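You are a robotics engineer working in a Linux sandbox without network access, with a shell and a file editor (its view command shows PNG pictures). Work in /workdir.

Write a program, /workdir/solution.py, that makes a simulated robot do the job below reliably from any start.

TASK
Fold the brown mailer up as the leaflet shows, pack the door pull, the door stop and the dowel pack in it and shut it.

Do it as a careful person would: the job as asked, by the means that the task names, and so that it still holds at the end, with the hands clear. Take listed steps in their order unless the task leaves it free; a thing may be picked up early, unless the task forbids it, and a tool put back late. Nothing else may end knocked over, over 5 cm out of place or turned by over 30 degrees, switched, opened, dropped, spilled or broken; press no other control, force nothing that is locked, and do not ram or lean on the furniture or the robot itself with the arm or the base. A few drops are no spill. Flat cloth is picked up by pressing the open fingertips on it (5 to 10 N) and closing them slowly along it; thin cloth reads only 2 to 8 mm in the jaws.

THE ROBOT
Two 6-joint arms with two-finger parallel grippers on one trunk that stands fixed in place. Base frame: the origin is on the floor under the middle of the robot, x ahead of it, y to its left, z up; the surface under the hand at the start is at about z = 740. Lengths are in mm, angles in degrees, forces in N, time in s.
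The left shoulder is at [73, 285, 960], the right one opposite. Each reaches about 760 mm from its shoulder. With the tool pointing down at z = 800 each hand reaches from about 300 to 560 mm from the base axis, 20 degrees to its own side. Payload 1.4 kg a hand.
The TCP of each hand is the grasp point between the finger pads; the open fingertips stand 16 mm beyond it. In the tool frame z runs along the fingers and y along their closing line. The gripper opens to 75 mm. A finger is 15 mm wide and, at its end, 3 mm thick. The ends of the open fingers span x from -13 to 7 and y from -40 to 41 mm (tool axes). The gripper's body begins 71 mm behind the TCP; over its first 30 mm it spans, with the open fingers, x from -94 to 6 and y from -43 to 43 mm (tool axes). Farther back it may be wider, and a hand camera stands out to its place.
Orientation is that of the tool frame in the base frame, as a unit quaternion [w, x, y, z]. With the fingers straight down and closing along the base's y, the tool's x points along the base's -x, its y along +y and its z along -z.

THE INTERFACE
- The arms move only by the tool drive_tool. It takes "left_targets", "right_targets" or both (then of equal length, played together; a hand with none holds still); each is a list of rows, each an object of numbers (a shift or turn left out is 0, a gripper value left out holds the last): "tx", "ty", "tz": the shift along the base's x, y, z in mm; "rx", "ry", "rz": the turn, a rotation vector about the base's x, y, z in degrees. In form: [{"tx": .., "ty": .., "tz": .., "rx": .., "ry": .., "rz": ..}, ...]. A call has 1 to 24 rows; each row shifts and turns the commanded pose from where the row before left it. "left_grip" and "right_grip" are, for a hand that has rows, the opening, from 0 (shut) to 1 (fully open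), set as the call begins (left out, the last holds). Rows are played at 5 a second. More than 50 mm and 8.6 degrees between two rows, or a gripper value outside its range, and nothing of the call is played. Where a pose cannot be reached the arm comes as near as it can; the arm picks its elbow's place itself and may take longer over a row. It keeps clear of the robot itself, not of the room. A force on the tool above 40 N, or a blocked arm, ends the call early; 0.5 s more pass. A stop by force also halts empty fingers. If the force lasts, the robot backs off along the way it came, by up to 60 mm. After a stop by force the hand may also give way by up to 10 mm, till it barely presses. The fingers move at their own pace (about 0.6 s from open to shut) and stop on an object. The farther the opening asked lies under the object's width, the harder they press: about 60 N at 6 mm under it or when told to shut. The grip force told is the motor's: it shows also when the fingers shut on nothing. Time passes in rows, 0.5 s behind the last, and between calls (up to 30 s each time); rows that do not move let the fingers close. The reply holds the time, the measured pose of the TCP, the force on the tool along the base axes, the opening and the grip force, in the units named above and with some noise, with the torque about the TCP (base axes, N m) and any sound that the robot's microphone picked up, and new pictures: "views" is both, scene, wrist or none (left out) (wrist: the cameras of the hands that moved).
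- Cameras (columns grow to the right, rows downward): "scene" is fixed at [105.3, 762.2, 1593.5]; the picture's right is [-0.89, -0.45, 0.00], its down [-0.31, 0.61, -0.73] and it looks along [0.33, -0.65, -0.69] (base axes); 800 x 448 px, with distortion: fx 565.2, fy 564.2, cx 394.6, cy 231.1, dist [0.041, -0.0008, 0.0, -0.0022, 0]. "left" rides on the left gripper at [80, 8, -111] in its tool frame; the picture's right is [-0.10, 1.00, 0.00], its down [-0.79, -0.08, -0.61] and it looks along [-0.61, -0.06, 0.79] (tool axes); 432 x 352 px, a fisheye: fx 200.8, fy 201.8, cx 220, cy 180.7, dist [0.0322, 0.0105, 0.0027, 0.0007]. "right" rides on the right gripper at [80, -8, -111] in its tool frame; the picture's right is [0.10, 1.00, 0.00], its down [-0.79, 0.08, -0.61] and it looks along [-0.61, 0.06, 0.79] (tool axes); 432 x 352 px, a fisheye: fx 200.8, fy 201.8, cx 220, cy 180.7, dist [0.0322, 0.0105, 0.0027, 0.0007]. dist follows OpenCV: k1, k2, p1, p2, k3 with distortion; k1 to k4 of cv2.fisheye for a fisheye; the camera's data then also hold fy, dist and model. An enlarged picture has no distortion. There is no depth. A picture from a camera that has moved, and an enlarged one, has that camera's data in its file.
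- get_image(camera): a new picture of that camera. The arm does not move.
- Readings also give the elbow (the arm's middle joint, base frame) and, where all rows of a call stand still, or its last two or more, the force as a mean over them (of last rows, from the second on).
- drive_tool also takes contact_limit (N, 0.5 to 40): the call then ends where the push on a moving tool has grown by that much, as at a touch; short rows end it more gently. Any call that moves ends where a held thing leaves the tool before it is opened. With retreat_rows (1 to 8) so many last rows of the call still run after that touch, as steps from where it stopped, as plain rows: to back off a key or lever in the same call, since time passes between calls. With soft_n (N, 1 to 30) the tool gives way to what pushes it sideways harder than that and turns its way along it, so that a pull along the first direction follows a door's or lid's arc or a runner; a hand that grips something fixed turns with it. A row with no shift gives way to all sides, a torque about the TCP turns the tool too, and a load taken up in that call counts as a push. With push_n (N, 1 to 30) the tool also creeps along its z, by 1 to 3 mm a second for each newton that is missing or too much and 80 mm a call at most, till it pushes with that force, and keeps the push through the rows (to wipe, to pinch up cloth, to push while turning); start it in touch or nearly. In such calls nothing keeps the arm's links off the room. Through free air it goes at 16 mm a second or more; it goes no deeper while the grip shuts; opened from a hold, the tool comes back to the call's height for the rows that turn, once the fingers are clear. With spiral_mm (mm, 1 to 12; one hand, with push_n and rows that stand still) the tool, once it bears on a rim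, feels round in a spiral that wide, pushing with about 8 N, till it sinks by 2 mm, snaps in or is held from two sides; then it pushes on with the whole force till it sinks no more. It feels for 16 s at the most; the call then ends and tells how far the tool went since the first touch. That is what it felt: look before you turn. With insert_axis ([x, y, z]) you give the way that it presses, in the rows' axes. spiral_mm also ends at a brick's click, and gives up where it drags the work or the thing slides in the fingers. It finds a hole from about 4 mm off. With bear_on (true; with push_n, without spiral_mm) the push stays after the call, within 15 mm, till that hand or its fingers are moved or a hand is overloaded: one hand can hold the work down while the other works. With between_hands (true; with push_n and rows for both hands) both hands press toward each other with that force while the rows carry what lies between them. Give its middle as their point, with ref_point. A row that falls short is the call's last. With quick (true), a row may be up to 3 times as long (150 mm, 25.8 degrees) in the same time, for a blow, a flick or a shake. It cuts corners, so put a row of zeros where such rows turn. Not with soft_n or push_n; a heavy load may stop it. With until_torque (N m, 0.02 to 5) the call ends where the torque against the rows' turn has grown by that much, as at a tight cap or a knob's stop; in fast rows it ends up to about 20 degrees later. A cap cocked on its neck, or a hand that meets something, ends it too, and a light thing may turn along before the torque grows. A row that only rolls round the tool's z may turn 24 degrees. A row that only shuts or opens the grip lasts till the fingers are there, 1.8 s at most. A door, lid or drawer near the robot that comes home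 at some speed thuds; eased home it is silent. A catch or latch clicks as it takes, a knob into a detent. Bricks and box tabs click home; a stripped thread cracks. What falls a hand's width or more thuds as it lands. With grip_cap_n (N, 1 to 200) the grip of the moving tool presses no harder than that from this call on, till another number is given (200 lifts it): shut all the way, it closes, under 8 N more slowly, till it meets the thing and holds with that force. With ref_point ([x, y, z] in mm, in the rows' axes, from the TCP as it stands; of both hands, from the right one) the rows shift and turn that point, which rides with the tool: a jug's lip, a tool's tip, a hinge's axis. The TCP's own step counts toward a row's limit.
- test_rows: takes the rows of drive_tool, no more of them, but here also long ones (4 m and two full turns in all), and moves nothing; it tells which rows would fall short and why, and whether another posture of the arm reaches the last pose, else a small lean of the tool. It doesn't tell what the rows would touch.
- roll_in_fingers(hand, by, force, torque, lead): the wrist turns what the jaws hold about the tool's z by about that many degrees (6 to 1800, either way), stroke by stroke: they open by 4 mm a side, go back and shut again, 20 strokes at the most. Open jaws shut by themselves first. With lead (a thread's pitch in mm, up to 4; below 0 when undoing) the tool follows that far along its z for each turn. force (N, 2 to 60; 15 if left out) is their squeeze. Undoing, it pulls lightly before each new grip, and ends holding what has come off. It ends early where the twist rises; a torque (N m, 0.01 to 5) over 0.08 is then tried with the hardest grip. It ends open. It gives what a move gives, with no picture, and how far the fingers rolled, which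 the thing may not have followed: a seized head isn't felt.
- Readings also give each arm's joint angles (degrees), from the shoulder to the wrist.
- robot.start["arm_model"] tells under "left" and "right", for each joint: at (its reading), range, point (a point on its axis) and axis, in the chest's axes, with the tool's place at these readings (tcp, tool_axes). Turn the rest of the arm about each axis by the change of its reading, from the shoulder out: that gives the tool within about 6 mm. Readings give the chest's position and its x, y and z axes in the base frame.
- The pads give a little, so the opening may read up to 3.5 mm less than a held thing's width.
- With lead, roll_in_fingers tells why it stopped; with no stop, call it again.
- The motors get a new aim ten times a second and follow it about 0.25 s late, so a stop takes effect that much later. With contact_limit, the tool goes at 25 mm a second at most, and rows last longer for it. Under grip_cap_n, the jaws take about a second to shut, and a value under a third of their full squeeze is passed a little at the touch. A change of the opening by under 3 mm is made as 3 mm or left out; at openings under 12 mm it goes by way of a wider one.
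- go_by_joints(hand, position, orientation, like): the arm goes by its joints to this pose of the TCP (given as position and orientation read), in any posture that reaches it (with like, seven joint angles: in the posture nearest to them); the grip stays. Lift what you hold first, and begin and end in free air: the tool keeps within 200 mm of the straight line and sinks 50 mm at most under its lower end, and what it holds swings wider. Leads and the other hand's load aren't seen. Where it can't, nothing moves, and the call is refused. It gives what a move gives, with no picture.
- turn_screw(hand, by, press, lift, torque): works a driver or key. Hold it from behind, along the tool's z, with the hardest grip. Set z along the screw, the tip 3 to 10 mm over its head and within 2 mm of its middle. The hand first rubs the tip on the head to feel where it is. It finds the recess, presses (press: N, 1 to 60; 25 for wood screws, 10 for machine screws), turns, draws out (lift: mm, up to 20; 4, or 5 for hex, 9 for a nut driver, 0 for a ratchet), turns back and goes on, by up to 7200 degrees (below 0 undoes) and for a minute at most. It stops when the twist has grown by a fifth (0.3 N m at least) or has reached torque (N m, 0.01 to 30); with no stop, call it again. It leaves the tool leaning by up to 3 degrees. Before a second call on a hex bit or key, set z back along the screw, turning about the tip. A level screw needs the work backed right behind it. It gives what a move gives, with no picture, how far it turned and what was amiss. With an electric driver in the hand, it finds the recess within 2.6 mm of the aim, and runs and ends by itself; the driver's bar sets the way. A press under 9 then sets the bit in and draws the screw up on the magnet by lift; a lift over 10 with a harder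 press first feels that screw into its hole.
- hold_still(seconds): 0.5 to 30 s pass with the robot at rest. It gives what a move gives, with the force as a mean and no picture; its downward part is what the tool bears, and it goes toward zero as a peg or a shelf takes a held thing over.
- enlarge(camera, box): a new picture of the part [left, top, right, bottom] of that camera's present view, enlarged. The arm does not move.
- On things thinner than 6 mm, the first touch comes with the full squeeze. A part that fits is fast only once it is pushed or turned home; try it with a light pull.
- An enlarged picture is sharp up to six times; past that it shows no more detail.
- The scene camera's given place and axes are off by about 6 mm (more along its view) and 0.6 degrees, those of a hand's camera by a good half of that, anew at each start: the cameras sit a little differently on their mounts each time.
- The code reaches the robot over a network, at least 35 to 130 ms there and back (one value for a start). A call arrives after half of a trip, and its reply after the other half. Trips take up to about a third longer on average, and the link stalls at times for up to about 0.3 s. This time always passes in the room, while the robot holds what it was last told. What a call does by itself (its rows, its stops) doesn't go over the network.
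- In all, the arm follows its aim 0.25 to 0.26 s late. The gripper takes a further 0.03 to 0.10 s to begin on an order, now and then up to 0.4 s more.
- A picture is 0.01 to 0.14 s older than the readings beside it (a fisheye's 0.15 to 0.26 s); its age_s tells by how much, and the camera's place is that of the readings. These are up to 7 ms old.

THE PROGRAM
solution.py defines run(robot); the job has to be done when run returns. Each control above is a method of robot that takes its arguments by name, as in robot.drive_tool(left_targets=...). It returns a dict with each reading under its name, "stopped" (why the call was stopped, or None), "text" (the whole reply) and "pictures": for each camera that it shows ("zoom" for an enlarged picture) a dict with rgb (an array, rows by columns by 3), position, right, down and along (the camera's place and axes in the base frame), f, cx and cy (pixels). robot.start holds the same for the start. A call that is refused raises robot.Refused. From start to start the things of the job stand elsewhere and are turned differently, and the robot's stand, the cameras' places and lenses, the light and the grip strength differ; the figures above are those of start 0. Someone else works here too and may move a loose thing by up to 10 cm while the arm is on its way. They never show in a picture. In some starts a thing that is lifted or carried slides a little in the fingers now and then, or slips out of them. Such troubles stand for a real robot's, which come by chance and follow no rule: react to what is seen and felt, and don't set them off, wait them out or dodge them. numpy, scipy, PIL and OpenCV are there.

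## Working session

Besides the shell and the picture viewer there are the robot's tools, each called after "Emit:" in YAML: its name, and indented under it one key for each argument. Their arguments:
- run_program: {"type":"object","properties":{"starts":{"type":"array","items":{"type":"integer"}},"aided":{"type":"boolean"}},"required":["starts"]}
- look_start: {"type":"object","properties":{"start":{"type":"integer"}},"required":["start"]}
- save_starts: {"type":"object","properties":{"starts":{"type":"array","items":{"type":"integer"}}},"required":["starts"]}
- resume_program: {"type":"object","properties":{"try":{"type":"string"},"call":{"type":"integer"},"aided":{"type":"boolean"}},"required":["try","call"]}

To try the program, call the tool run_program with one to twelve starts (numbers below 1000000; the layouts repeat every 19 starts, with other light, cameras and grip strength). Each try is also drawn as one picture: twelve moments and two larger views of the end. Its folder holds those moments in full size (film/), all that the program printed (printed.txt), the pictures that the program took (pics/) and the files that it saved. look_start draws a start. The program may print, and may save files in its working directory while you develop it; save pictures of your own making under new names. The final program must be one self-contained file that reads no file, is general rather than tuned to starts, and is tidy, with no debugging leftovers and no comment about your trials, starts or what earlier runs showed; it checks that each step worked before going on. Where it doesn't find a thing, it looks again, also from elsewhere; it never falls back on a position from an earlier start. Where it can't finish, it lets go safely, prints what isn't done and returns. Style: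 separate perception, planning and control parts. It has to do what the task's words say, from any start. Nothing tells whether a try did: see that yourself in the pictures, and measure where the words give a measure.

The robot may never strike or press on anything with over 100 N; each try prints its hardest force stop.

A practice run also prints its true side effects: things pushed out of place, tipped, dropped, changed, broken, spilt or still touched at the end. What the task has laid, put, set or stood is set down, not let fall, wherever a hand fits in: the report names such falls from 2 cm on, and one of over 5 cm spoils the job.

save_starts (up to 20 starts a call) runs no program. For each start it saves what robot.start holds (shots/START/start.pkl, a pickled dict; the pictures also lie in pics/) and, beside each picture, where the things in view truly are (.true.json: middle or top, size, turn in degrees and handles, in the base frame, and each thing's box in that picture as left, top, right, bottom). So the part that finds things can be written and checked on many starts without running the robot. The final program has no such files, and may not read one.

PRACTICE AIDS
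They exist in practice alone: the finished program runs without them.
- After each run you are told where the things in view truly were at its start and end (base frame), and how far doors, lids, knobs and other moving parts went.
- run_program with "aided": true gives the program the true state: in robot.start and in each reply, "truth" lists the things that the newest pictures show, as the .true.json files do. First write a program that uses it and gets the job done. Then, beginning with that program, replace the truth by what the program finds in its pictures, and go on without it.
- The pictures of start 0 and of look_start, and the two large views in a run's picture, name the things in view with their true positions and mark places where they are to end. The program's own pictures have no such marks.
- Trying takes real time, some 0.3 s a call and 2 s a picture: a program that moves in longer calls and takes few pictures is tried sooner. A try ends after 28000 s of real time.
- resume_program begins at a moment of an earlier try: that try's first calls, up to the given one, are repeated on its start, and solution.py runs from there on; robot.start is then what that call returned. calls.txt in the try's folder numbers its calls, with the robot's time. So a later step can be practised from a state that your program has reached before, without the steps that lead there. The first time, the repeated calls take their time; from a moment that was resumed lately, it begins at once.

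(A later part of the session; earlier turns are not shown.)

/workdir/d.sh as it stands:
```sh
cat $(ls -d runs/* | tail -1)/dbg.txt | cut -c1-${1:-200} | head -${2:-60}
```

```bash
cd /workdir && cat steps.py devx.py y1.py y2.py y3.py y4.py
```

```text
from base import *
U, V = np.array([1.0, 0, 0]), np.array([0, 1.0, 0])


def hand(azimuth, dip, roll=0):
    return leaning(azimuth, 90 - dip, roll)


def blend(keys, at):
    """Tool axes between keys of (parameter, tool axes)."""
    rotations = Rotation.from_matrix([key[1] for key in keys])
    return Slerp([key[0] for key in keys], rotations)(np.clip(at, keys[0][0], keys[-1][0])).as_matrix()


class Folder(Bench):
    def pinch(self, arm, spot, outward, camera, peak, skew=0, shut=0.86):
        box = self.box

        def tool(a):
            return box.rot @ axes((outward * sin(a) - UP * cos(a)) * cos(skew) - camera * sin(skew), camera)
        place = box.point(spot)
        arm.use()
        arm.open(JAW)
        self.travel(arm, place + box.rot @ outward * JAW / 2 + 70 * UP, tool(-5))
        self.go()
        arm.use(-box.rot @ outward, JAW)
        arm.line(place + 12 * UP, speed=70)
        self.settle(arm)
        self.show(arm, 'over')
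        arm.line(place, speed=20)
        arm.line(force=-22 * UP, rows=4)
        self.go(still=1)
        self.show(arm, 'pressed')
        arm.open(shut * JAW)
        self.go(still=5, grip_cap_n=14)
        self.show(arm, 'closed')
        arm.use(-box.rot @ outward)
        arm.line(place, tool(peak), spin=20)
        self.go(still=1)
        self.show(arm, 'tilted')
        self.look(arm.name)
        arm.open(JAW)
        self.go(still=2)
        arm.line(force=NO_FORCE, rows=3)
        arm.line(place + 30 * UP)
        arm.line(place + 110 * UP, tool(10), spin=45)
        self.go(still=1)

    def hold(self, arm, spot, rot, gap=0, force=18, height=50):
        place = self.box.point(spot)
        arm.use()
        arm.open(gap)
        self.travel(arm, place + height * UP, self.box.rot @ rot)
        arm.line(place + 12 * UP, speed=70)
        arm.line(place, speed=20)
        arm.line(force=-force * UP, rows=4)
        self.go()

    def let_go(self, arm, height=130):
        arm.line(force=NO_FORCE, rows=3)
        arm.line(arm.planned()[0] + height * UP)
        self.go()

    def sweep(self, arm, name, path, hands, start, end, pressing=True, holder=None):
        """Queue a push that turns a panel."""
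        for angle in np.linspace(start, end, 1 + int(abs(end - start) / (5 if pressing else 8)))[1:]:
            place, rot, force = self.pushing(name, path, hands, angle)
            arm.line(place, rot, force * (1 if pressing else 0.3))
            while holder and len(holder.queue) < len(arm.queue):
                holder.brace(-arm.force, place)

    def pushing(self, name, path, hands, angle):
        """Path rows are (angle, u, v, offset, force, give of the parent panel)."""
        path = np.array(path, float)
        u, v, off, force, give = (np.interp(angle, path[:, 0], column) for column in path.T[1:])
        parent = PANELS[name]['parent']
        place, panel = self.box.folded({name: angle, parent: self.box.folds.get(parent, 0) + give}).on(name, u, v, off)
        return place, self.box.rot @ blend(hands, angle), force * panel[:, 2]
from base import *
np.set_printoptions(precision=1,suppress=True,linewidth=200)
def say(*a):
    with open('dbg.txt','a') as f: print(*[round(float(x),1) if isinstance(x,float) else np.array(x) if isinstance(x,list) and x and isinstance(x[0],float) else x for x in a],file=f)
def pname(n): return n.replace('brown mailer ','').replace(' wall top',' top').replace(' wall','').replace('lid wing','wing').replace('tuck flap','tuck')
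def short(n): return n.replace('left ','L').replace('right ','R').replace('front ear','fe').replace('back ear','be')
class DevMix:
    def note(s,r):
        if 'left_position' in r: Rig.note(s,r)
        for l in r['text'].split('\n'):
            if 'sound' in l or 'click' in l or 'heard' in l: say('   SOUND',l)
        return r
    def n(s): return s.robot.__dict__.get('n',0)
    def show(s,a,tag=''):
        p,R=a.pose();p0,R0=a.planned();say(f'[{s.n()}]',tag,a.name[0],'tip',s.box.local(p),'err',(p-p0)@s.box.rot,to_rotvec(R@R0.T)@s.box.rot,'F',a.load@s.box.rot,'gap',a.gap)
    def tie(s):
        t=[t for t in s.robot.start['truth'] if t['name']=='brown mailer'][0];s.T0=Mailer(*t['centre'][:2],t['yaw']),s.box
    def cal(s,p): return s.T0[1].point(s.T0[0].local(p))
    def truth(s,r,tag='',take=True):
        T=r.get('truth',[]);box=s.box;F={pname(t['name']):t['now'] for t in T if 'now' in t};txt=''
        for t in T:
            if t['name']=='brown mailer':
                p=s.cal(t['centre']);box=Mailer(p[0],p[1],t['yaw']+s.T0[1].yaw-s.T0[0].yaw,box.folds);txt=f"{p[0]:.0f} {p[1]:.0f} z{t['centre'][2]:.0f} yaw {box.yaw:.1f} tilt {t['tilt']}"
        say(f'[{s.n()}]',tag,'TRUTH',txt,' '.join(f"{short(k)}={v:.0f}" for k,v in sorted(F.items()) if abs(v)>.7))
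        if take: s.box=box.folded(F)
    def expect(s,**k):s.box=s.box.folded(k)
    def look(s,c='scene',tag='',box=None,take=True):
        r=s.note(s.robot.get_image(camera=c) if box is None else s.robot.enlarge(camera=c,box=box));s.truth(r,tag,take);return r
class Dev(DevMix,Folder):pass
BACK=[(17,65,272,24,.5,0),(42,65,272,13,1,0),(63,65,189,9,1.2,0),(85,65,150,8,2,0),(110,60,118,7,2.5,0),(142,55,116,4,4,0),(160,55,116,4,4,0)]
BACKH=[(a,axes(f,c)) for a,f,c in[(17,(-.9,-.1,-.42),(0,-1,.1)),(45,(-.9,-.25,-.3),(0,-.7,.7)),(70,(-.8,-.45,-.35),(0,-.9,.45)),(110,(-.5,-.5,-.7),(0,-1,-.1)),(160,(-.2,-.1,-1),(0,-1,0))]]
FRONT=[(22,-45,-122,12,0,0),(70,-45,-120,6,2,0),(142,-45,-117,3,4,0)]
FRONTH=[(24,axes(slope(68,44),U)),(70,axes(slope(64,48),U)),(145,axes(slope(55,56),(1,-.6,0)))]
def dwell(H,s=8):H.note(H.robot.hold_still(seconds=s))
def part1(robot):
    H=Dev(robot);L,R=H.arms
    H.calibrate();H.tie();H.look('scene',take=False)
    H.pinch(R,np.array([50,-64,3]),-V,U,60);H.look('right')
    H.pinch(R,np.array([118,62.5,3]),V,U,60,shut=.72);H.look("right",take=False)
    H.box=b=H.box.folded({'back':18,'front':50})
    R.use();R.open(0);p,r,f=H.pushing('back',BACK,BACKH,17);H.travel(R,p+120*UP+b.rot@U*70,r);H.go(grip_cap_n=200)
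    H.hold(L,(-8,-32,3),hand(108,45,100),height=130,force=14);H.show(L);H.look('right');b=H.box
    p,r,f=H.pushing('back',BACK,BACKH,17);R.line(p+b.rot@U*70);R.line(p,speed=60)
    for a,c in((17,92),(92,127)):H.sweep(R,'back',BACK,BACKH,a,c);H.go(still=1);H.show(R,c);H.look('right',take=False)
    L.line(force=NO_FORCE,rows=3);p,r=L.planned();L.line(p+b.rot@[10,-45,55],speed=80);H.go();H.box=b.folded({'back':128,'front':30});p,r,f=H.pushing('front',FRONT,FRONTH,22);H.travel(L,p+b.rot@[-40,-110,50],r);H.go();H.show(R);H.look('left',take=False)
    for a,F in((135,3),(143,7),(150,14),(158,22)):
        p,r,f=H.pushing('back',BACK,BACKH,a);R.line(p,r,F*unit(unit(f)-2*UP),rows=3)
    H.go(still=1);H.show(R);H.look('left',take=False);dwell(H,7);H.show(R);H.look('left',take=False)
    R.line(*H.pushing('back',BACK,BACKH,140),rows=4)
    H.sweep(R,'back',BACK[-3:],BACKH,140,70,False);R.line(R.planned()[0]+b.rot@[120,40,60],force=NO_FORCE);H.go();H.expect(back=90);H.look('right');H.look('left')
    p,r,f=H.pushing('front',FRONT,FRONTH,22);H.travel(L,p+H.box.rot@[-15,-35,0],r);H.go()
    R.use();R.open(0);H.travel(R,H.box.point((55,-5,70)),H.box.rot@hand(165,76,-15));R.line(H.box.point((38,26,15)),speed=70);R.line(H.box.point((38,26,3)),speed=20);R.line(force=-15*UP,rows=4);H.go();H.show(R);H.look('right')
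    p,r,f=H.pushing('front',FRONT,FRONTH,22);L.line(p,speed=50)
    H.sweep(L,'front',FRONT,FRONTH,22,149);H.go(still=1);H.show(L)
    dwell(H,7);H.look('left',take=False)
    H.sweep(L,'front',FRONT,FRONTH,149,70,False);L.line(L.planned()[0]+H.box.rot@[-20,-30,70],force=NO_FORCE);H.go();H.expect(front=83);H.look('left');R.line(force=NO_FORCE,rows=3);R.line(H.box.point((45,10,40)));R.line(H.box.point((70,-25,105)));H.go();H.look('right')
    return H
EAR=lambda s,m:[(a,m*u,s*v,o,f,g) for a,u,v,o,f,g in[(-45,150,102,6,0,0),(0,150,102,6,0,0),(50,148,104,6,.8,3),(90,141,108,6,1.2,2),(145,154,92,3,2,0)]]
FEH=[(-30,hand(135,52,-10)),(60,hand(162,41,0)),(143,hand(175,43,35))]
BEH=[(-30,hand(200,30,36)),(60,hand(145,41,50)),(143,hand(115,50,30))]
def mirror(arm,rot):
    return np.diag([-arm.side,1,1])@rot@np.diag([1,-arm.side,1])
def at(H,arm,u,v,z):return H.box.point((-arm.side*u,v,z))
def way(H,arm,d):return H.box.rot@(np.array(d,float)*[-arm.side,1,1])
def wall_pose(b,arm,u=55,lean=25,depth=25):
    s=arm.side;p,fr=b.on('front',-s*u,-137+depth);z=fr[:,1]*cos(lean)+s*fr[:,0]*sin(lean)
    return p,axes(z,-s*fr[:,0])
def grasp_wall(H,arm,angle=None):
    p,r=wall_pose(H.box,arm);arm.use();arm.open(40);H.travel(arm,p-55*r[:,2],r);arm.line(p,speed=60);H.go(still=1)
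    arm.open(0);H.go(still=5,grip_cap_n=30);H.show(arm)
    if angle:
        H.box=H.box.folded({'front':angle});arm.line(*wall_pose(H.box,arm),rows=3)
def release_wall(H,arm):
    arm.line(force=NO_FORCE,rows=2);H.go();arm.open(40);H.go(still=2);p,r=arm.planned();arm.line(p-60*r[:,2]);H.go()
def carry(H,arm,goal):
    box=H.box;spin=wrap(goal.yaw-box.yaw);count=1+int(max(abs(spin)/2.5,np.linalg.norm(goal.origin-box.origin)/8))
    for f in (1-cos(np.linspace(0,180,count+3)[1:]))/2:
        H.box=Mailer(*(box.origin+f*(goal.origin-box.origin))[:2],box.yaw+f*spin,box.folds);arm.line(*wall_pose(H.box,arm),force=NO_FORCE)
    H.settle(arm);arm.line(force=-4*UP,rows=2);H.go();H.show(arm)
def spot(arm,x,y,yaw):return Mailer(x,-arm.side*y,-90-arm.side*(yaw+90))
def pinch(H,arm,edge,outward,camera,peak,skew=0,shut=.86,slack=7):
    box=H.box;tool=lambda a:box.rot@axes((outward*sin(a)-UP*cos(a))*cos(skew)-camera*sin(skew),camera);out=box.rot@outward
    edge=box.point([*edge,0]);arm.use();arm.open(JAW);H.travel(arm,edge-out*30+70*UP,tool(-9));H.go()
    arm.use(out,JAW);arm.line(edge+slack*out+10*UP,speed=70);H.settle(arm);H.show(arm,'over')
    arm.line(edge+slack*out-UP,speed=20);arm.line(force=-3*UP,rows=2);H.go(still=1);H.show(arm,'landed')
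    arm.line(edge-3*out-UP,force=-3*UP-3*out,speed=15);H.go(still=1);H.show(arm,'slid')
    edge=edge+out*((arm.pose()[0]-edge)@out);place=edge-JAW*out+3*UP
    arm.use(-out,JAW);arm.line(place-2*UP,tool(-5),NO_FORCE,rows=3);arm.line(force=-19*UP,rows=4);H.go(still=1);H.show(arm,'pressed')
    arm.open(shut*JAW);H.go(still=5,grip_cap_n=14);H.show(arm,'closed');arm.use(-out);arm.line(place-2*UP,tool(peak),spin=20);H.go(still=15);H.show(arm,'tilted');H.look(arm.name,take=False)
    arm.open(JAW);H.go(still=2);arm.line(force=NO_FORCE,rows=3);arm.line(place+30*UP);arm.line(place+110*UP,tool(10),spin=45);H.go(still=1)
def ear(H,arm,wall,peak=140):
    name=f'{arm.name} {wall} ear';P=EAR(1 if wall=='back' else -1,-arm.side);K=[(a,mirror(arm,r)) for a,r in(BEH if wall=='back' else FEH)];a0=min(H.box.folds.get(name,0),0)-20
    arm.use();arm.open(0);p,r,f=H.pushing(name,P,K,a0);H.travel(arm,p-35*r[:,2],r);arm.line(p,speed=60);H.go(grip_cap_n=200)
    for a,b in((a0,90),(90,peak)):H.sweep(arm,name,P,K,a,b);H.go(still=1);H.show(arm,b);H.look(arm.name,take=False)
    dwell(H,6)
    H.sweep(arm,name,[P[2],P[-1]],K,peak,70,False);arm.line(arm.planned()[0]+way(H,arm,[50,0,60]),force=NO_FORCE);H.go();H.expect(**{name:85});H.look(arm.name)
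def part2(robot):
    H=part1(robot);L,R=H.arms
    H.rest(R);grasp_wall(H,L);carry(H,L,Mailer(420,0,-90));release_wall(H,L);H.look('left')
    for a in(L,R):
        pinch(H,a,(-a.side*259.7,0),-a.side*U,-V,53,skew=25);H.expect(**{a.name+' inner':25});H.look(a.name)
        if a is L:H.rest(L)
    for a in(L,R):
        o=H.other(a);grasp_wall(H,o,87);carry(H,o,spot(a,440,20,-88));H.look(a.name)
        ear(H,a,'front');carry(H,o,spot(a,425,0,-106));H.look(a.name);ear(H,a,'back');carry(H,o,spot(a,425,0,-90));H.look(a.name)
        if a is L:release_wall(H,R);H.travel(R,at(H,R,250,-40,130),H.box.rot@hand(170,60,45));H.go();H.look('right')
    return H
def run(robot):part2(robot)
def upright(H,arm):
    name=arm.name+' back ear';b=H.box;w0,e0=b.folds['back'],b.folds[name]
    def pose(f):
        p,fr=b.folded({'back':w0+f*(88-w0),name:e0+min(1,2*f)*(88-e0)}).on(name,-arm.side*148,64+44);n=fr[:,2];dip=np.interp(w0+f*(88-w0),[57,91],[66,48])
        d=b.rot@slope(90,dip);d=unit(d-n*(d@n));x=np.cross(n,d)
        return p,axes(d,x*np.sign(x@b.rot@(-V*sin(dip)-UP*cos(dip)))),(b.rot@V*-1-5*UP)*min(1,2*f)
    arm.use();arm.open(28);p,r,_=pose(0);H.travel(arm,p-50*r[:,2],r);arm.line(p,speed=60);H.go(still=1)
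    arm.open(0);H.go(still=5,grip_cap_n=10)
    for f in np.linspace(0,1,8)[1:]:arm.line(*pose(f))
    H.go(still=2);H.show(arm);H.look(arm.name,take=False);arm.line(force=NO_FORCE,rows=3);H.go();arm.open(28);H.go(still=2);p,r=arm.planned();arm.line(p-60*r[:,2]);H.go();H.expect(back=85);H.look(arm.name)
def rtool(b,arm,dip,skew=20):return b.rot@mirror(arm,axes((-U*cos(dip)-UP*sin(dip))*cos(skew)+V*sin(skew),-V))
def roll(H,R,v=-15):
    b=H.box;R.use();R.open(0);H.travel(R,at(H,R,285,v,30),rtool(b,R,30));H.go(grip_cap_n=200)
    for u,z,dip,gap,look in[(238,7,30,None,0),(205,55,30,None,0),(191,79,30,55,0),(149,102,30,None,0),(135,106,30,44,0),(122,104,30,None,0),(104,103,35,None,1),(90,95,50,None,0),(80,84,70,None,0),(76,66,85,None,0),(78,50,90,None,1)]:
        if gap is not None:
            H.go();R.open(gap);H.go(still=3);R.use(way(H,R,UP-U),gap)
        R.line(at(H,R,u,v,z),rtool(b,R,dip),speed=50,spin=25)
        if look:H.go(still=2);H.show(R);H.look(R.name,take=False)
    for gap,z in((30,40),(9,30)):
        R.use(way(H,R,U),gap);R.open(gap*(gap>10));R.line(at(H,R,111,v,z),rows=3);H.go(still=5,grip_cap_n=200);H.show(R);H.look(R.name,take=False)
    o=H.other(R);release_wall(H,o);H.rest(o)
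    R.open(0);H.go(still=2,grip_cap_n=10)
    for t in np.linspace(0,35,8)[1:]:
        p0,r0=R.planned();R.use(way(H,R,-U),50*sin(t)+9*cos(t)-3*sin(t));R.line(at(H,R,100,v,30),rtool(b,R,90+t),-6*UP,spin=25,speed=200)
    H.go(still=2);H.show(R);H.look(R.name,take=False)
    for F in(14,22,30):
        R.line(force=-F*UP,rows=3);H.go(still=3);H.show(R);H.look(R.name,take=False)
    R.line(force=NO_FORCE,rows=4);H.go()
    R.open(55);H.go(still=4);H.show(R);H.look(R.name,take=False)
def part3(robot):
    H=part2(robot);L,R=H.arms
    if H.box.folds['back']<85:upright(H,R)
    roll(H,R)
    return H
def run(robot):part3(robot)
BEH=[(-30,hand(207,28,89)),(55,hand(182,35,100)),(143,hand(138,35,101))]
EARS={'back':[(-45,152,84,6,0,0),(-10,151,84,6,0,0),(40,151,84,6,.9,0),(90,150,84,6,1.2,0),(145,153,84,3,1.8,0)],'front':[(-45,151,-100,6,0,0),(-10,151,-100,6,0,0),(40,151,-100,6,.9,0),(90,150,-100,6,1.2,0),(145,154,-94,3,1.8,0)]}
def ear(H,arm,wall,peak=142):
    o=H.other(arm);name=f'{arm.name} {wall} ear';P=np.array(EARS[wall])*[1,-arm.side,1,1,1,1];K=[(a,mirror(arm,r)) for a,r in(BEH if wall=='back' else FEH)];a0=min(H.box.folds.get(name,0),0)-14
    arm.use();arm.open(0);p,r,f=H.pushing(name,P,K,a0);H.travel(arm,p-35*r[:,2],r);arm.line(p,speed=60);o.line(force=-9*UP,rows=3);o.brace();H.go(grip_cap_n=200)
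    for a,b in((a0,45),(45,90),(90,peak)):H.sweep(arm,name,P,K,a,b,holder=o);H.go(still=1);H.show(arm,b);H.look(arm.name,take=False)
    dwell(H,6)
    H.sweep(arm,name,[P[2],P[-1]],K,peak,70,False,o);arm.line(arm.planned()[0]+way(H,arm,[50,0,60]),force=NO_FORCE);o.brace();H.go();H.expect(**{name:85});H.look(arm.name)
def tipped(H,arm,angle):
    p,r=wall_pose(H.box,arm);edge=H.box.point((-arm.side*108,0,0));R=turn(H.box.rot@V,-arm.side*angle)
    return edge+R@(p-edge),R@r
def roll2(H,R,v=-15):
    o=H.other(R);b=H.box;R.use();R.open(0);H.travel(R,at(H,R,290,v,25),rtool(b,R,30));H.go(grip_cap_n=200)
    o.line(*tipped(H,o,5),2*UP,rows=5);R.line(at(H,R,280,v,8),speed=40);H.go(still=2);H.show(o);H.look(R.name,take=False)
    R.line(at(H,R,238,v,7),speed=50);H.go();H.show(R);H.look(R.name,take=False)
    o.line(*tipped(H,o,0),NO_FORCE,rows=5);o.line(force=-9*UP,rows=2);o.brace()
    for u,z,dip,gap,look in[(205,55,30,None,1),(191,79,30,55,0),(149,102,30,None,0),(135,106,30,44,0),(122,104,30,None,0),(104,103,35,None,1),(90,95,50,None,0),(80,84,70,None,0),(74,66,85,None,0),(74,48,90,None,1),(82,34,90,None,1),(90,25,90,None,1)]:
        if gap is not None:
            H.go();R.open(gap);H.go(still=3);R.use(way(H,R,UP-U),gap)
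        R.line(at(H,R,u,v,z),rtool(b,R,dip),speed=50,spin=25)
        if look:H.go(still=2);H.show(R);H.look(R.name,take=False)
    R.use();R.open(0);R.line(at(H,R,105,v,27),rows=4);H.go(still=6,grip_cap_n=200);H.show(R);H.look(R.name,take=False)
    H.go() if 0 else dwell(H,3);H.look(R.name,take=False)
    R.open(25);H.go(still=4);H.show(R);H.look(R.name,take=False)
def run(robot):
    H=part1(robot);L,R=H.arms
    H.rest(R);grasp_wall(H,L);carry(H,L,Mailer(420,0,-90))
    a,o=R,L;H.expect(front=85);carry(H,o,spot(a,425,0,-106));H.look(a.name)
    ear(H,a,'back');carry(H,o,spot(a,440,20,-88));H.look(a.name);ear(H,a,'front')
    if H.box.folds['back']<85:upright(H,R)
    roll2(H,R)
```

```bash
cd /workdir && cat sight.py base.py tape.py build.py dry.py pv.py tp.py
```

```text
from motion import *


class View:
    """A picture with the camera that took it."""

    def __init__(self, picture, place=None, rot=None, hidden=None):
        self.picture = picture
        self.rgb = picture['rgb']
        self.place = np.array(picture['position'], float) if place is None else place
        self.rot = np.column_stack([picture[k] for k in ('right', 'down', 'along')]) if rot is None else rot
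        self.hidden = np.zeros(self.rgb.shape[:2], bool) if hidden is None else hidden

    def moved(self, change):
        """The same picture as seen by a camera shifted and turned a little."""
        return View(self.picture, self.place + change[:3], from_rotvec(change[3:]) @ self.rot, self.hidden)

    def project(self, points):
        """Pixels of points in the room; those that the lens cannot see land far outside the picture."""
        lens = self.picture
        x, y, z = np.moveaxis((points - self.place) @ self.rot, -1, 0)
        if lens.get('model') == 'fisheye':
            r = np.hypot(x, y) + 1e-9
            angle = np.arctan2(r, z)
            gain = angle * np.polyval([*lens['dist'][::-1], 1], angle ** 2) / r
            a, b, seen = x * gain, y * gain, angle < 1.4
        else:
            a, b = x / np.maximum(z, 1), y / np.maximum(z, 1)
            r2 = a * a + b * b
            k1, k2, p1, p2, k3 = lens.get('dist', np.zeros(5))
            gain = np.polyval([k3, k2, k1, 1], r2)
            a, b = (a * gain + 2 * p1 * a * b + p2 * (r2 + 2 * a * a),
                    b * gain + 2 * p2 * a * b + p1 * (r2 + 2 * b * b))
            seen = (z > 1) & (r2 < 1.5)
        pixels = np.stack([lens['cx'] + lens['f'] * a, lens['cy'] + lens.get('fy', lens['f']) * b], -1)
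        return np.where(seen[..., None], pixels, -1000.0)

    def shows(self, pixels):
        """Which pixels lie in the picture and are not covered."""
        return map_coordinates((~self.hidden).astype(np.uint8), [pixels[..., 1], pixels[..., 0]], order=0) > 0

    def sample(self, image, pixels):
        return map_coordinates(image, [pixels[..., 1], pixels[..., 0]], order=1)

    def yellowness(self):
        """High on card and pale wood, low on the table, the floor and the robot, in light and in shade."""
        r, g, b = np.log(gaussian_filter(self.rgb.astype(np.float32), (0.8, 0.8, 0)) + 12).transpose(2, 0, 1)
        return g - b - 0.25 * (r - g)


def gripper_solids(gap):
    """Point sets in the tool frame whose hulls hold the fingers and the gripper's body."""
    profile = [(0, -6, 2.5), (20, -20, 6), (40, -38, 13), (55, -58, 18), (68, -90, 22), (74, -94, 24)]
    solids = [[(x, s * y, FINGERTIP - h) for h, back, thick in (lower, upper)
               for x in np.linspace(back, 6.5, 5) for y in (gap / 2, gap / 2 + thick)]
              for s in (1, -1) for lower, upper in zip(profile, profile[1:])]
    wide = max(48, gap / 2 + 24)
    for half, ends in ((wide, (-57, -74)), (45, (-60, -100))):
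        solids.append([(x, y, z) for x in (-94, -40, 6.5) for y in np.linspace(-half, half, 7) for z in ends])
    solids.append([(-44 + 32 * cos(a), 32 * sin(a), z) for a in range(0, 360, 30) for z in (-100, -150, -200)])
    return [np.array(solid, float) for solid in solids]


class HandCamera:
    """The camera on one hand, with what has been learnt about its mount."""

    def __init__(self, arm, start):
        self.arm = arm
        view = View(start['pictures'][arm.name])
        tcp, rot = arm.stated.pose(arm.reading)
        self.nominal = (view.place - tcp) @ rot, rot.T @ view.rot
        self.mount = np.zeros(6)

    def pose(self, tcp, rot, mount):
        return tcp + rot @ (self.nominal[0] + mount[:3]), rot @ from_rotvec(mount[3:]) @ self.nominal[1]

    def view(self, picture):
        """The picture with the camera's true place; the joint readings follow from the place that it states."""
        arm, stated = self.arm, View(picture)
        rot = stated.rot @ self.nominal[1].T
        arm.reading = arm.stated.solve(stated.place - rot @ self.nominal[0], rot, arm.reading, steps=6)[0]
        tcp, rot = arm.chain.pose(arm.q)
        view = View(picture, *self.pose(tcp, rot, self.mount))
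        hidden = np.zeros(view.hidden.shape, np.uint8)
        for solid in gripper_solids(self.arm.gap):
            pixels = view.project(tcp + solid @ rot.T)
            cv2.fillConvexPoly(hidden, cv2.convexHull(pixels[pixels[:, 0] > -999].astype(np.int32)), 1)
        rows, columns = np.indices(hidden.shape)
        hidden[np.hypot(columns - picture['cx'], rows - picture['cy']) > 1.12 * picture['f']] = 1
        view.hidden = cv2.dilate(hidden, np.ones((13, 13), np.uint8)) > 0
        return view


def table_grid(x_range, y_range, step, height=TABLE):
    x, y = np.meshgrid(np.arange(*x_range, step), np.arange(*y_range, step), indexing='ij')
    return np.stack([x, y, np.full(x.shape, height)], -1).astype(float)


def flat_outline():
    """Points round the rim of the flat blank, with their outward normals."""
    points, normals = [], []
    for panel in PANELS.values():
        for a, b in zip(panel['outline'], np.roll(panel['outline'], -1, 0)):
            count = round(np.linalg.norm(b - a) / 6)
            for f in (np.arange(count) + 0.5) / max(count, 1):
                point, normal = a + f * (b - a), unit([b[1] - a[1], a[0] - b[0]])
                beyond = point + np.outer([1, 5], normal)
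                if not any(inside(other['outline'], beyond).any() for other in PANELS.values()):
                    points.append([*point, CARD])
                    normals.append([*normal, 0])
    return np.array(points), np.array(normals)


FLAT_OUTLINE = flat_outline()


def search_blank(view, near=None):
    """Rough pose of the flat blank: the best match of its outline to the card colour on the table."""
    step, half = 8, 46
    grid = table_grid((200 - half * step, 620 + half * step), (-350 - half * step, 350 + half * step), step)
    pixels = view.project(grid)
    seen, colour = view.shows(pixels), view.sample(view.yellowness(), pixels)
    low, high = np.percentile(colour[seen], [40, 96])
    card = (np.clip(2 * (colour - (low + high) / 2) / (high - low + 1e-3), -0.7, 0.7) * seen).astype(np.float32)
    best = None
    for yaw in range(-180, 180, 5) if near is None else near.yaw + np.arange(-16, 17, 4):
        shape = np.zeros((2 * half + 1, 2 * half + 1), np.uint8)
        for panel in PANELS.values():
            corners = panel['outline'] @ turn(UP, yaw)[:2, :2].T / step + half
            cv2.fillPoly(shape, [np.round(corners[:, ::-1]).astype(np.int32)], 1)
        template = 1.5 * shape - 0.5 * cv2.dilate(shape, np.ones((9, 9), np.uint8))
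        score = cv2.matchTemplate(card, template.astype(np.float32), cv2.TM_CCORR)
        if near is not None:
            score[np.linalg.norm(grid[half:-half, half:-half] - near.origin, axis=-1) > 130] = -1e9
        i, j = np.unravel_index(score.argmax(), score.shape)
        if best is None or score[i, j] > best[0]:
            best = score[i, j], Mailer(*grid[i + half, j + half, :2], yaw)
    return best[1]


def register(view, blank, reaches=(22, 14, 8, 5, 3, 3)):
    """Correct a view's camera pose by the rim of the flat blank; also gives how many rim points fit."""
    image = gaussian_filter(view.rgb.astype(np.float32) @ np.float32([0.3, 0.9, -0.6]), 0.7)
    points, outward = blank.point(FLAT_OUTLINE[0]), FLAT_OUTLINE[1] @ blank.rot.T
    fitting = 0
    for reach in reaches:
        pixels = view.project(points)
        along = view.project(points + np.cross(UP, outward)) - pixels
        normal = along[:, ::-1] * [1, -1] / (np.linalg.norm(along, axis=1)[:, None] + 1e-9)
        normal *= np.sign(((view.project(points + outward) - pixels) * normal).sum(1))[:, None]
        offsets = np.arange(-reach - 1.5, reach + 1.6, 0.5)
        across = pixels[:, None] + offsets[:, None] * normal[:, None]
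        profile, seen = view.sample(image, across), view.shows(across)
        found, strength = peaks((profile[:, :-2] - profile[:, 2:]) * seen[:, :-2] * seen[:, 2:])
        good = (strength > 4) & view.shows(pixels)
        if good.sum() < 40:
            return view, 0
        target = pixels + (offsets[1] + 0.5 * found)[:, None] * normal
        for _ in range(4):
            def misfit(change):
                return ((view.moved(change).project(points[good]) - target[good]) * normal[good]).sum(1)
            change, residual = robust_step(misfit, np.array([20, 20, 20, 6, 6, 6.0]))
            view = view.moved(change)
        fitting = int((np.abs(residual) < 0.8).sum())
    return view, fitting


def sight_blank(view, blank):
    """The view with its camera placed where it must be if the flat blank lies at this pose."""
    rough = search_blank(view, blank)
    view = View(view.picture, blank.point(rough.local(view.place)), blank.rot @ rough.rot.T @ view.rot, view.hidden)
    return register(view, blank)


def peaks(curves):
    """Place, to a fraction of a step, and height of the top of each row."""
    rows, top = np.arange(len(curves)), curves[:, 1:-1].argmax(1) + 1
    a, b, c = curves[rows, top - 1], curves[rows, top], curves[rows, top + 1]
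    return top + np.clip(0.5 * (a - c) / np.minimum(a - 2 * b + c, -1e-6), -1, 1), b


def robust_step(misfit, spread):
    """One Gauss-Newton step that gives little weight to outliers; spread is how far each unknown may go."""
    residual = misfit(np.zeros(len(spread)))
    jac = np.stack([(misfit(0.01 * e) - residual) / 0.01 for e in np.eye(len(spread))], 1)
    scale = max(0.4, 1.5 * np.median(np.abs(residual)))
    weight = 1 / (1 + (residual / scale) ** 2) ** 2 / scale ** 2
    normal = jac.T @ (weight[:, None] * jac) + np.diag(1 / spread ** 2)
    return -np.linalg.solve(normal, jac.T @ (weight * residual)), residual


def calibrate(sightings, blank):
    """Fit the joint offsets and camera mounts to views registered on the blank; gives the blank's pose and the misfit.

    A sighting is (hand camera, joint readings, registered view)."""
    cameras = list(dict.fromkeys(camera for camera, _, _ in sightings))
    prior = np.r_[0.01, 0.01, 0.01, np.tile(np.r_[[0.25] * 6, [1.4] * 3, [0.25] * 3, [1.4] * 3], len(cameras))]

    def unpack(x):
        return Mailer(blank.x + x[0], blank.y + x[1], blank.yaw + x[2]), dict(zip(cameras, x[3:].reshape(-1, 15)))

    def misfit(x):
        moved, unknowns = unpack(x)
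        chains = {camera: camera.arm.stated.corrected(unknowns[camera]) for camera in cameras}
        errors = []
        for camera, q, view in sightings:
            place, rot = camera.pose(*chains[camera].pose(q), unknowns[camera][9:])
            errors += [moved.local(place) - blank.local(view.place),
                       4 * to_rotvec(moved.rot.T @ rot @ view.rot.T @ blank.rot)]
        return np.r_[np.concatenate(errors), prior * x]

    rough = least_squares(misfit, np.zeros(len(prior)), max_nfev=5)
    fit = least_squares(misfit, rough.x, loss='soft_l1', f_scale=2.5, max_nfev=8)
    moved, unknowns = unpack(fit.x)
    for camera in cameras:
        camera.arm.chain, camera.mount = camera.arm.stated.corrected(unknowns[camera]), unknowns[camera][9:]
    return moved, np.sqrt(np.mean(fit.fun[:6 * len(sightings)] ** 2))
from sight import *


def viewpoints(arm, camera, target, count):
    """Varied hand poses from which the camera faces the target."""
    spread = np.random.default_rng(1)
    poses = []
    for _ in range(600):
        azimuth = heading(target - arm.chain.points[0])
        rot = from_rotvec([*spread.uniform(-32, 32, 2), 0]) @ leaning(azimuth, 8, spread.uniform(-95, 95))
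        gaze = rot @ unit([-0.35, 0, 1])
        place = target + [*spread.uniform(-40, 40, 2), 0] - gaze * spread.uniform(240, 380)
        place = place - rot @ (camera.nominal[0] - arm.point)
        if not (290 < place[0] < 490 and -70 < place[1] * arm.side < 300 and place[2] > TABLE + 100):
            continue
        q, miss = arm.posture(place, rot)
        if miss < 0.5 and np.abs(q[:, None] - arm.chain.range).min() > 8:
            poses.append((q[5], place, rot))
        if len(poses) == count:
            break
    return [pose[1:] for pose in sorted(poses, key=lambda pose: pose[0])]


class Bench(Rig):
    """The robot with its cameras, and what it knows of the mailer."""

    def __init__(self, robot):
        super().__init__(robot)
        self.cameras = {arm: HandCamera(arm, robot.start) for arm in self.arms}
        self.box = None

    def obstacles(self):
        return np.zeros((1, 3)) if self.box is None else self.box.cloud()

    def shoot(self, arm):
        self.reply = self.robot.get_image(camera=arm.name)
        return self.cameras[arm].view(self.reply['pictures'][arm.name])

    def rest(self, *arms):
        for arm in arms:
            arm.use()
            self.travel(arm, *rest_pose(arm))
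        self.go()

    def calibrate(self):
        found = []
        for arm in self.arms:
            view = self.cameras[arm].view(self.robot.start['pictures'][arm.name])
            blank = search_blank(view)
            found.append((register(view, blank)[1], blank))
        blank = max(found, key=lambda item: item[0])[1]
        self.rest(*self.arms)
        sightings = []
        for arm in self.arms:
            camera, lags = self.cameras[arm], []
            target = 0.5 * blank.point([0, 50, 0]) + 0.5 * np.array([400, 90 * arm.side, TABLE])
            for pose in viewpoints(arm, camera, target, 10):
                self.travel(arm, *pose)
                self.go(still=2)
                view, fitting = sight_blank(self.shoot(arm), blank)
                lags.append(arm.wanted - arm.q)
                if fitting > 100:
                    sightings.append((camera, arm.q, view))
            arm.bias = arm.bias + 0.7 * np.mean(lags, 0)
            self.rest(arm)
        self.box, misfit = calibrate(sightings, blank)
        say('calibrated', len(sightings), round(misfit, 2), [self.box.x, self.box.y, self.box.yaw], *[np.r_[a.stated.at - a.chain.at, self.cameras[a].mount] for a in self.arms])

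    def find_flat(self, arm):
        view = self.shoot(arm)
        seen, fitting = sight_blank(view, self.box)
        rot = view.rot @ seen.rot.T
        place = view.place + rot @ (self.box.origin - seen.place)
        self.box = Mailer(place[0], place[1], heading(rot @ self.box.rot[:, 0]), self.box.folds)
        say('flat', fitting, place, self.box.yaw)

    def drag(self, arm, handle, goal, closing):
        """Slide the mailer to a goal with both open fingertips pressed on a spot of it."""
        box = self.box
        spin = wrap(goal.yaw - box.yaw)
        start = box.point(handle)
        rot = leaning(closing - spin / 2)
        arm.use()
        arm.open(JAW)
        self.travel(arm, start + 70 * UP, rot)
        self.go()
        arm.line(start + 10 * UP, speed=70)
        arm.line(start, speed=20)
        arm.line(force=-12 * UP, rows=3)
        self.go()
        self.show(arm)
        count = 1 + int(max(abs(spin) / 4, np.linalg.norm(goal.origin - box.origin) / 12))
        for f in np.arange(1, count + 1) / count:
            place = start + f * (goal.point(handle) - start)
            arm.line(place, turn(UP, f * spin) @ rot, force=-12 * UP + 6.5 * unit(goal.point(handle) - start + 1e-3))
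        self.go()
        self.show(arm)
        arm.line(force=NO_FORCE, rows=3)
        arm.line(goal.point(handle) + 150 * UP)
        self.go(still=1)
        self.box = goal
import pickle as _pk
class Tape:
    "development only: records replies; replays the first calls of an earlier try before going live"
    def __init__(s,robot):
        s.r=robot;s.Refused=robot.Refused;s.old=[];s.n=0;s.f=open('tape.pkl','wb');s.start=robot.start
        if RESUME:
            f=open(f'/workdir/runs/{RESUME[0]}/tape.pkl','rb');s.start=_pk.load(f);s.old=[_pk.load(f) for _ in range(RESUME[1])]
        _pk.dump(s.start,s.f)
    def __getattr__(s,name):
        def call(**k):
            if s.n<len(s.old):
                n0,k0,r=s.old[s.n]
                if n0!=name: raise RuntimeError(f'tape differs at {s.n+1}: {n0} vs {name}')
            else:
                try:r=dict(getattr(s.r,name)(**k))
                except s.Refused as e:r=str(e)
            s.n+=1;_pk.dump((name,k,r),s.f);s.f.flush()
            if s.n==len(s.old): open('dbg.txt','w').write(f'--- live after call {s.n}\n')
            if isinstance(r,str):raise s.Refused(r)
            return r
        return call
_run=run
def run(robot): _run(Tape(robot))
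import sys,re
out='';res=None
for f in sys.argv[1:]:
    if ':' in f: res=(f.split(':')[0],int(f.split(':')[1]));continue
    t=open(f).read()
    out+=re.sub(r'^from \w+ import \*\n','',t,flags=re.M)+'\n'
open('solution.py','w').write(out+f'RESUME={res}\n'+open('tape.py').read())
"dry run of solution.py: after the tape, a robot that is always where it is wanted"
import sys,os,pickle,traceback,numpy as np
os.chdir('/workdir/tmp');open('dbg.txt','w').close()
g={};exec(compile(open('/workdir/solution.py').read(),'/workdir/solution.py','exec'),g)
class Fake:
    class Refused(Exception):pass
    start=pickle.load(open('/workdir/shots/13/start.pkl','rb'));gap={}
    def __getattr__(s,n):
        def f(**k):
            for h in('left','right'):
                if h+'_grip' in k:s.gap[h]=75*k[h+'_grip']
            return {'stopped':None,'text':'','fake':True,'left_position':0,'pictures':s.start['pictures']}
        return f
old=g['Arm'].read
def read(a,r):
    if not r.get('fake'):return old(a,r)
    a.reading=a.wanted+a.PLAY*a.sense;a.gap=Fake.gap.get(a.name,a.gap)
g['Arm'].read=read;g['DRY']=True
try:g['run'](Fake())
except Exception:print(''.join(traceback.format_exc().splitlines(True)[-9:])[:1200])
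os.system('grep -E "IK miss|TRAVEL|NOTE" dbg.txt | cut -c1-170 | head -12')
"montage of the pictures of given calls: python3 pv.py RUN cols scale call..."
import sys,cv2
from tp import tape
from mont import mont
st,L=tape(sys.argv[1]);ims=[];lab=[]
for n in sys.argv[4:]:
    for k,p in L[int(n)-1][2]['pictures'].items():ims.append(p['rgb'][...,::-1].copy());lab.append(f'{n} {k}')
mont(ims,int(sys.argv[2]),'tmp/m.png',float(sys.argv[3]),lab)
import pickle,glob
def tape(n):
    f=open(glob.glob(f'/workdir/runs/{n}*/tape.pkl')[0],'rb');st=pickle.load(f);L=[]
    while True:
        try:L.append(pickle.load(f))
        except EOFError:return st,L
```

```bash
cd /workdir; sh d.sh 200 60; ls runs/068_start13 runs/068_start13/pics
```

```text
--- live after call 163
[163]  TRUTH 441 22 z742 yaw -88.5 tilt 0 back=88 front=85 Lbe=-18 Lfe=-1 Ltop=1 Rbe=90 Rfe=90 Rinner=4 Router=90 Rtop=5
[164]  r tip [68.  -5.3 59.6] err [-6.   9.7 11.6] [ 2.4  1.4 -0. ] F [ 2.7 -2.5  4.2] gap 43.6
[165]  TRUTH 441 22 z742 yaw -88.5 tilt 0 back=88 front=85 Ltop=1 Rbe=90 Rfe=90 Rinner=22 Router=90 Rtop=94
[166]  r tip [69.5 -6.5 43.4] err [-12.5   8.5   9.4] [2.  2.5 0.3] F [-2.5 -1.1  3.6] gap 43.7
[167]  TRUTH 441 22 z742 yaw -88.5 tilt 0 back=88 front=85 Ltop=1 Rbe=90 Rfe=90 Rinner=42 Router=90 Rtop=95
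[168]  r tip [76.7 -7.3 34. ] err [-13.3   7.7   9. ] [1.8 2.7 0.4] F [-1.1  0.8  3.6] gap 43.7
[169]  TRUTH 440 22 z742 yaw -88.5 tilt 0 back=88 front=85 Ltop=1 Rbe=90 Rfe=90 Rinner=56 Router=90 Rtop=96
[170]  r tip [97.5 -7.8 30.5] err [-7.5  7.2  3.5] [0.9 3.4 0.2] F [ 5.1 -1.8  0.8] gap 20.1
[171]  TRUTH 440 21 z742 yaw -88.5 tilt 0 back=88 front=85 Ltop=1 Rbe=90 Rfe=90 Rinner=73 Router=89 Rtop=91
[173]  TRUTH 440 21 z742 yaw -88.5 tilt 0 back=88 front=85 Ltop=1 Rbe=90 Rfe=90 Rinner=77 Router=89 Rtop=89
[174]  r tip [96.1 -9.  30.4] err [-8.9  6.   3.4] [1.1 1.7 0.2] F [ 0.8 -3.1  2. ] gap 25.4
[175]  TRUTH 440 21 z742 yaw -88.5 tilt 0 back=88 front=85 Ltop=1 Rbe=90 Rfe=89 Rinner=73 Router=89 Rtop=88
runs/068_start13:
calls.txt
dbg.txt
film
film.png
pics
printed.txt
solution.py
tape.pkl

runs/068_start13/pics:
200_right.json
200_right.png
202_right.json
202_right.png
204_right.json
204_right.png
206_right.json
206_right.png
208_right.json
208_right.png
211_right.json
211_right.png
213_right.json
213_right.png
```

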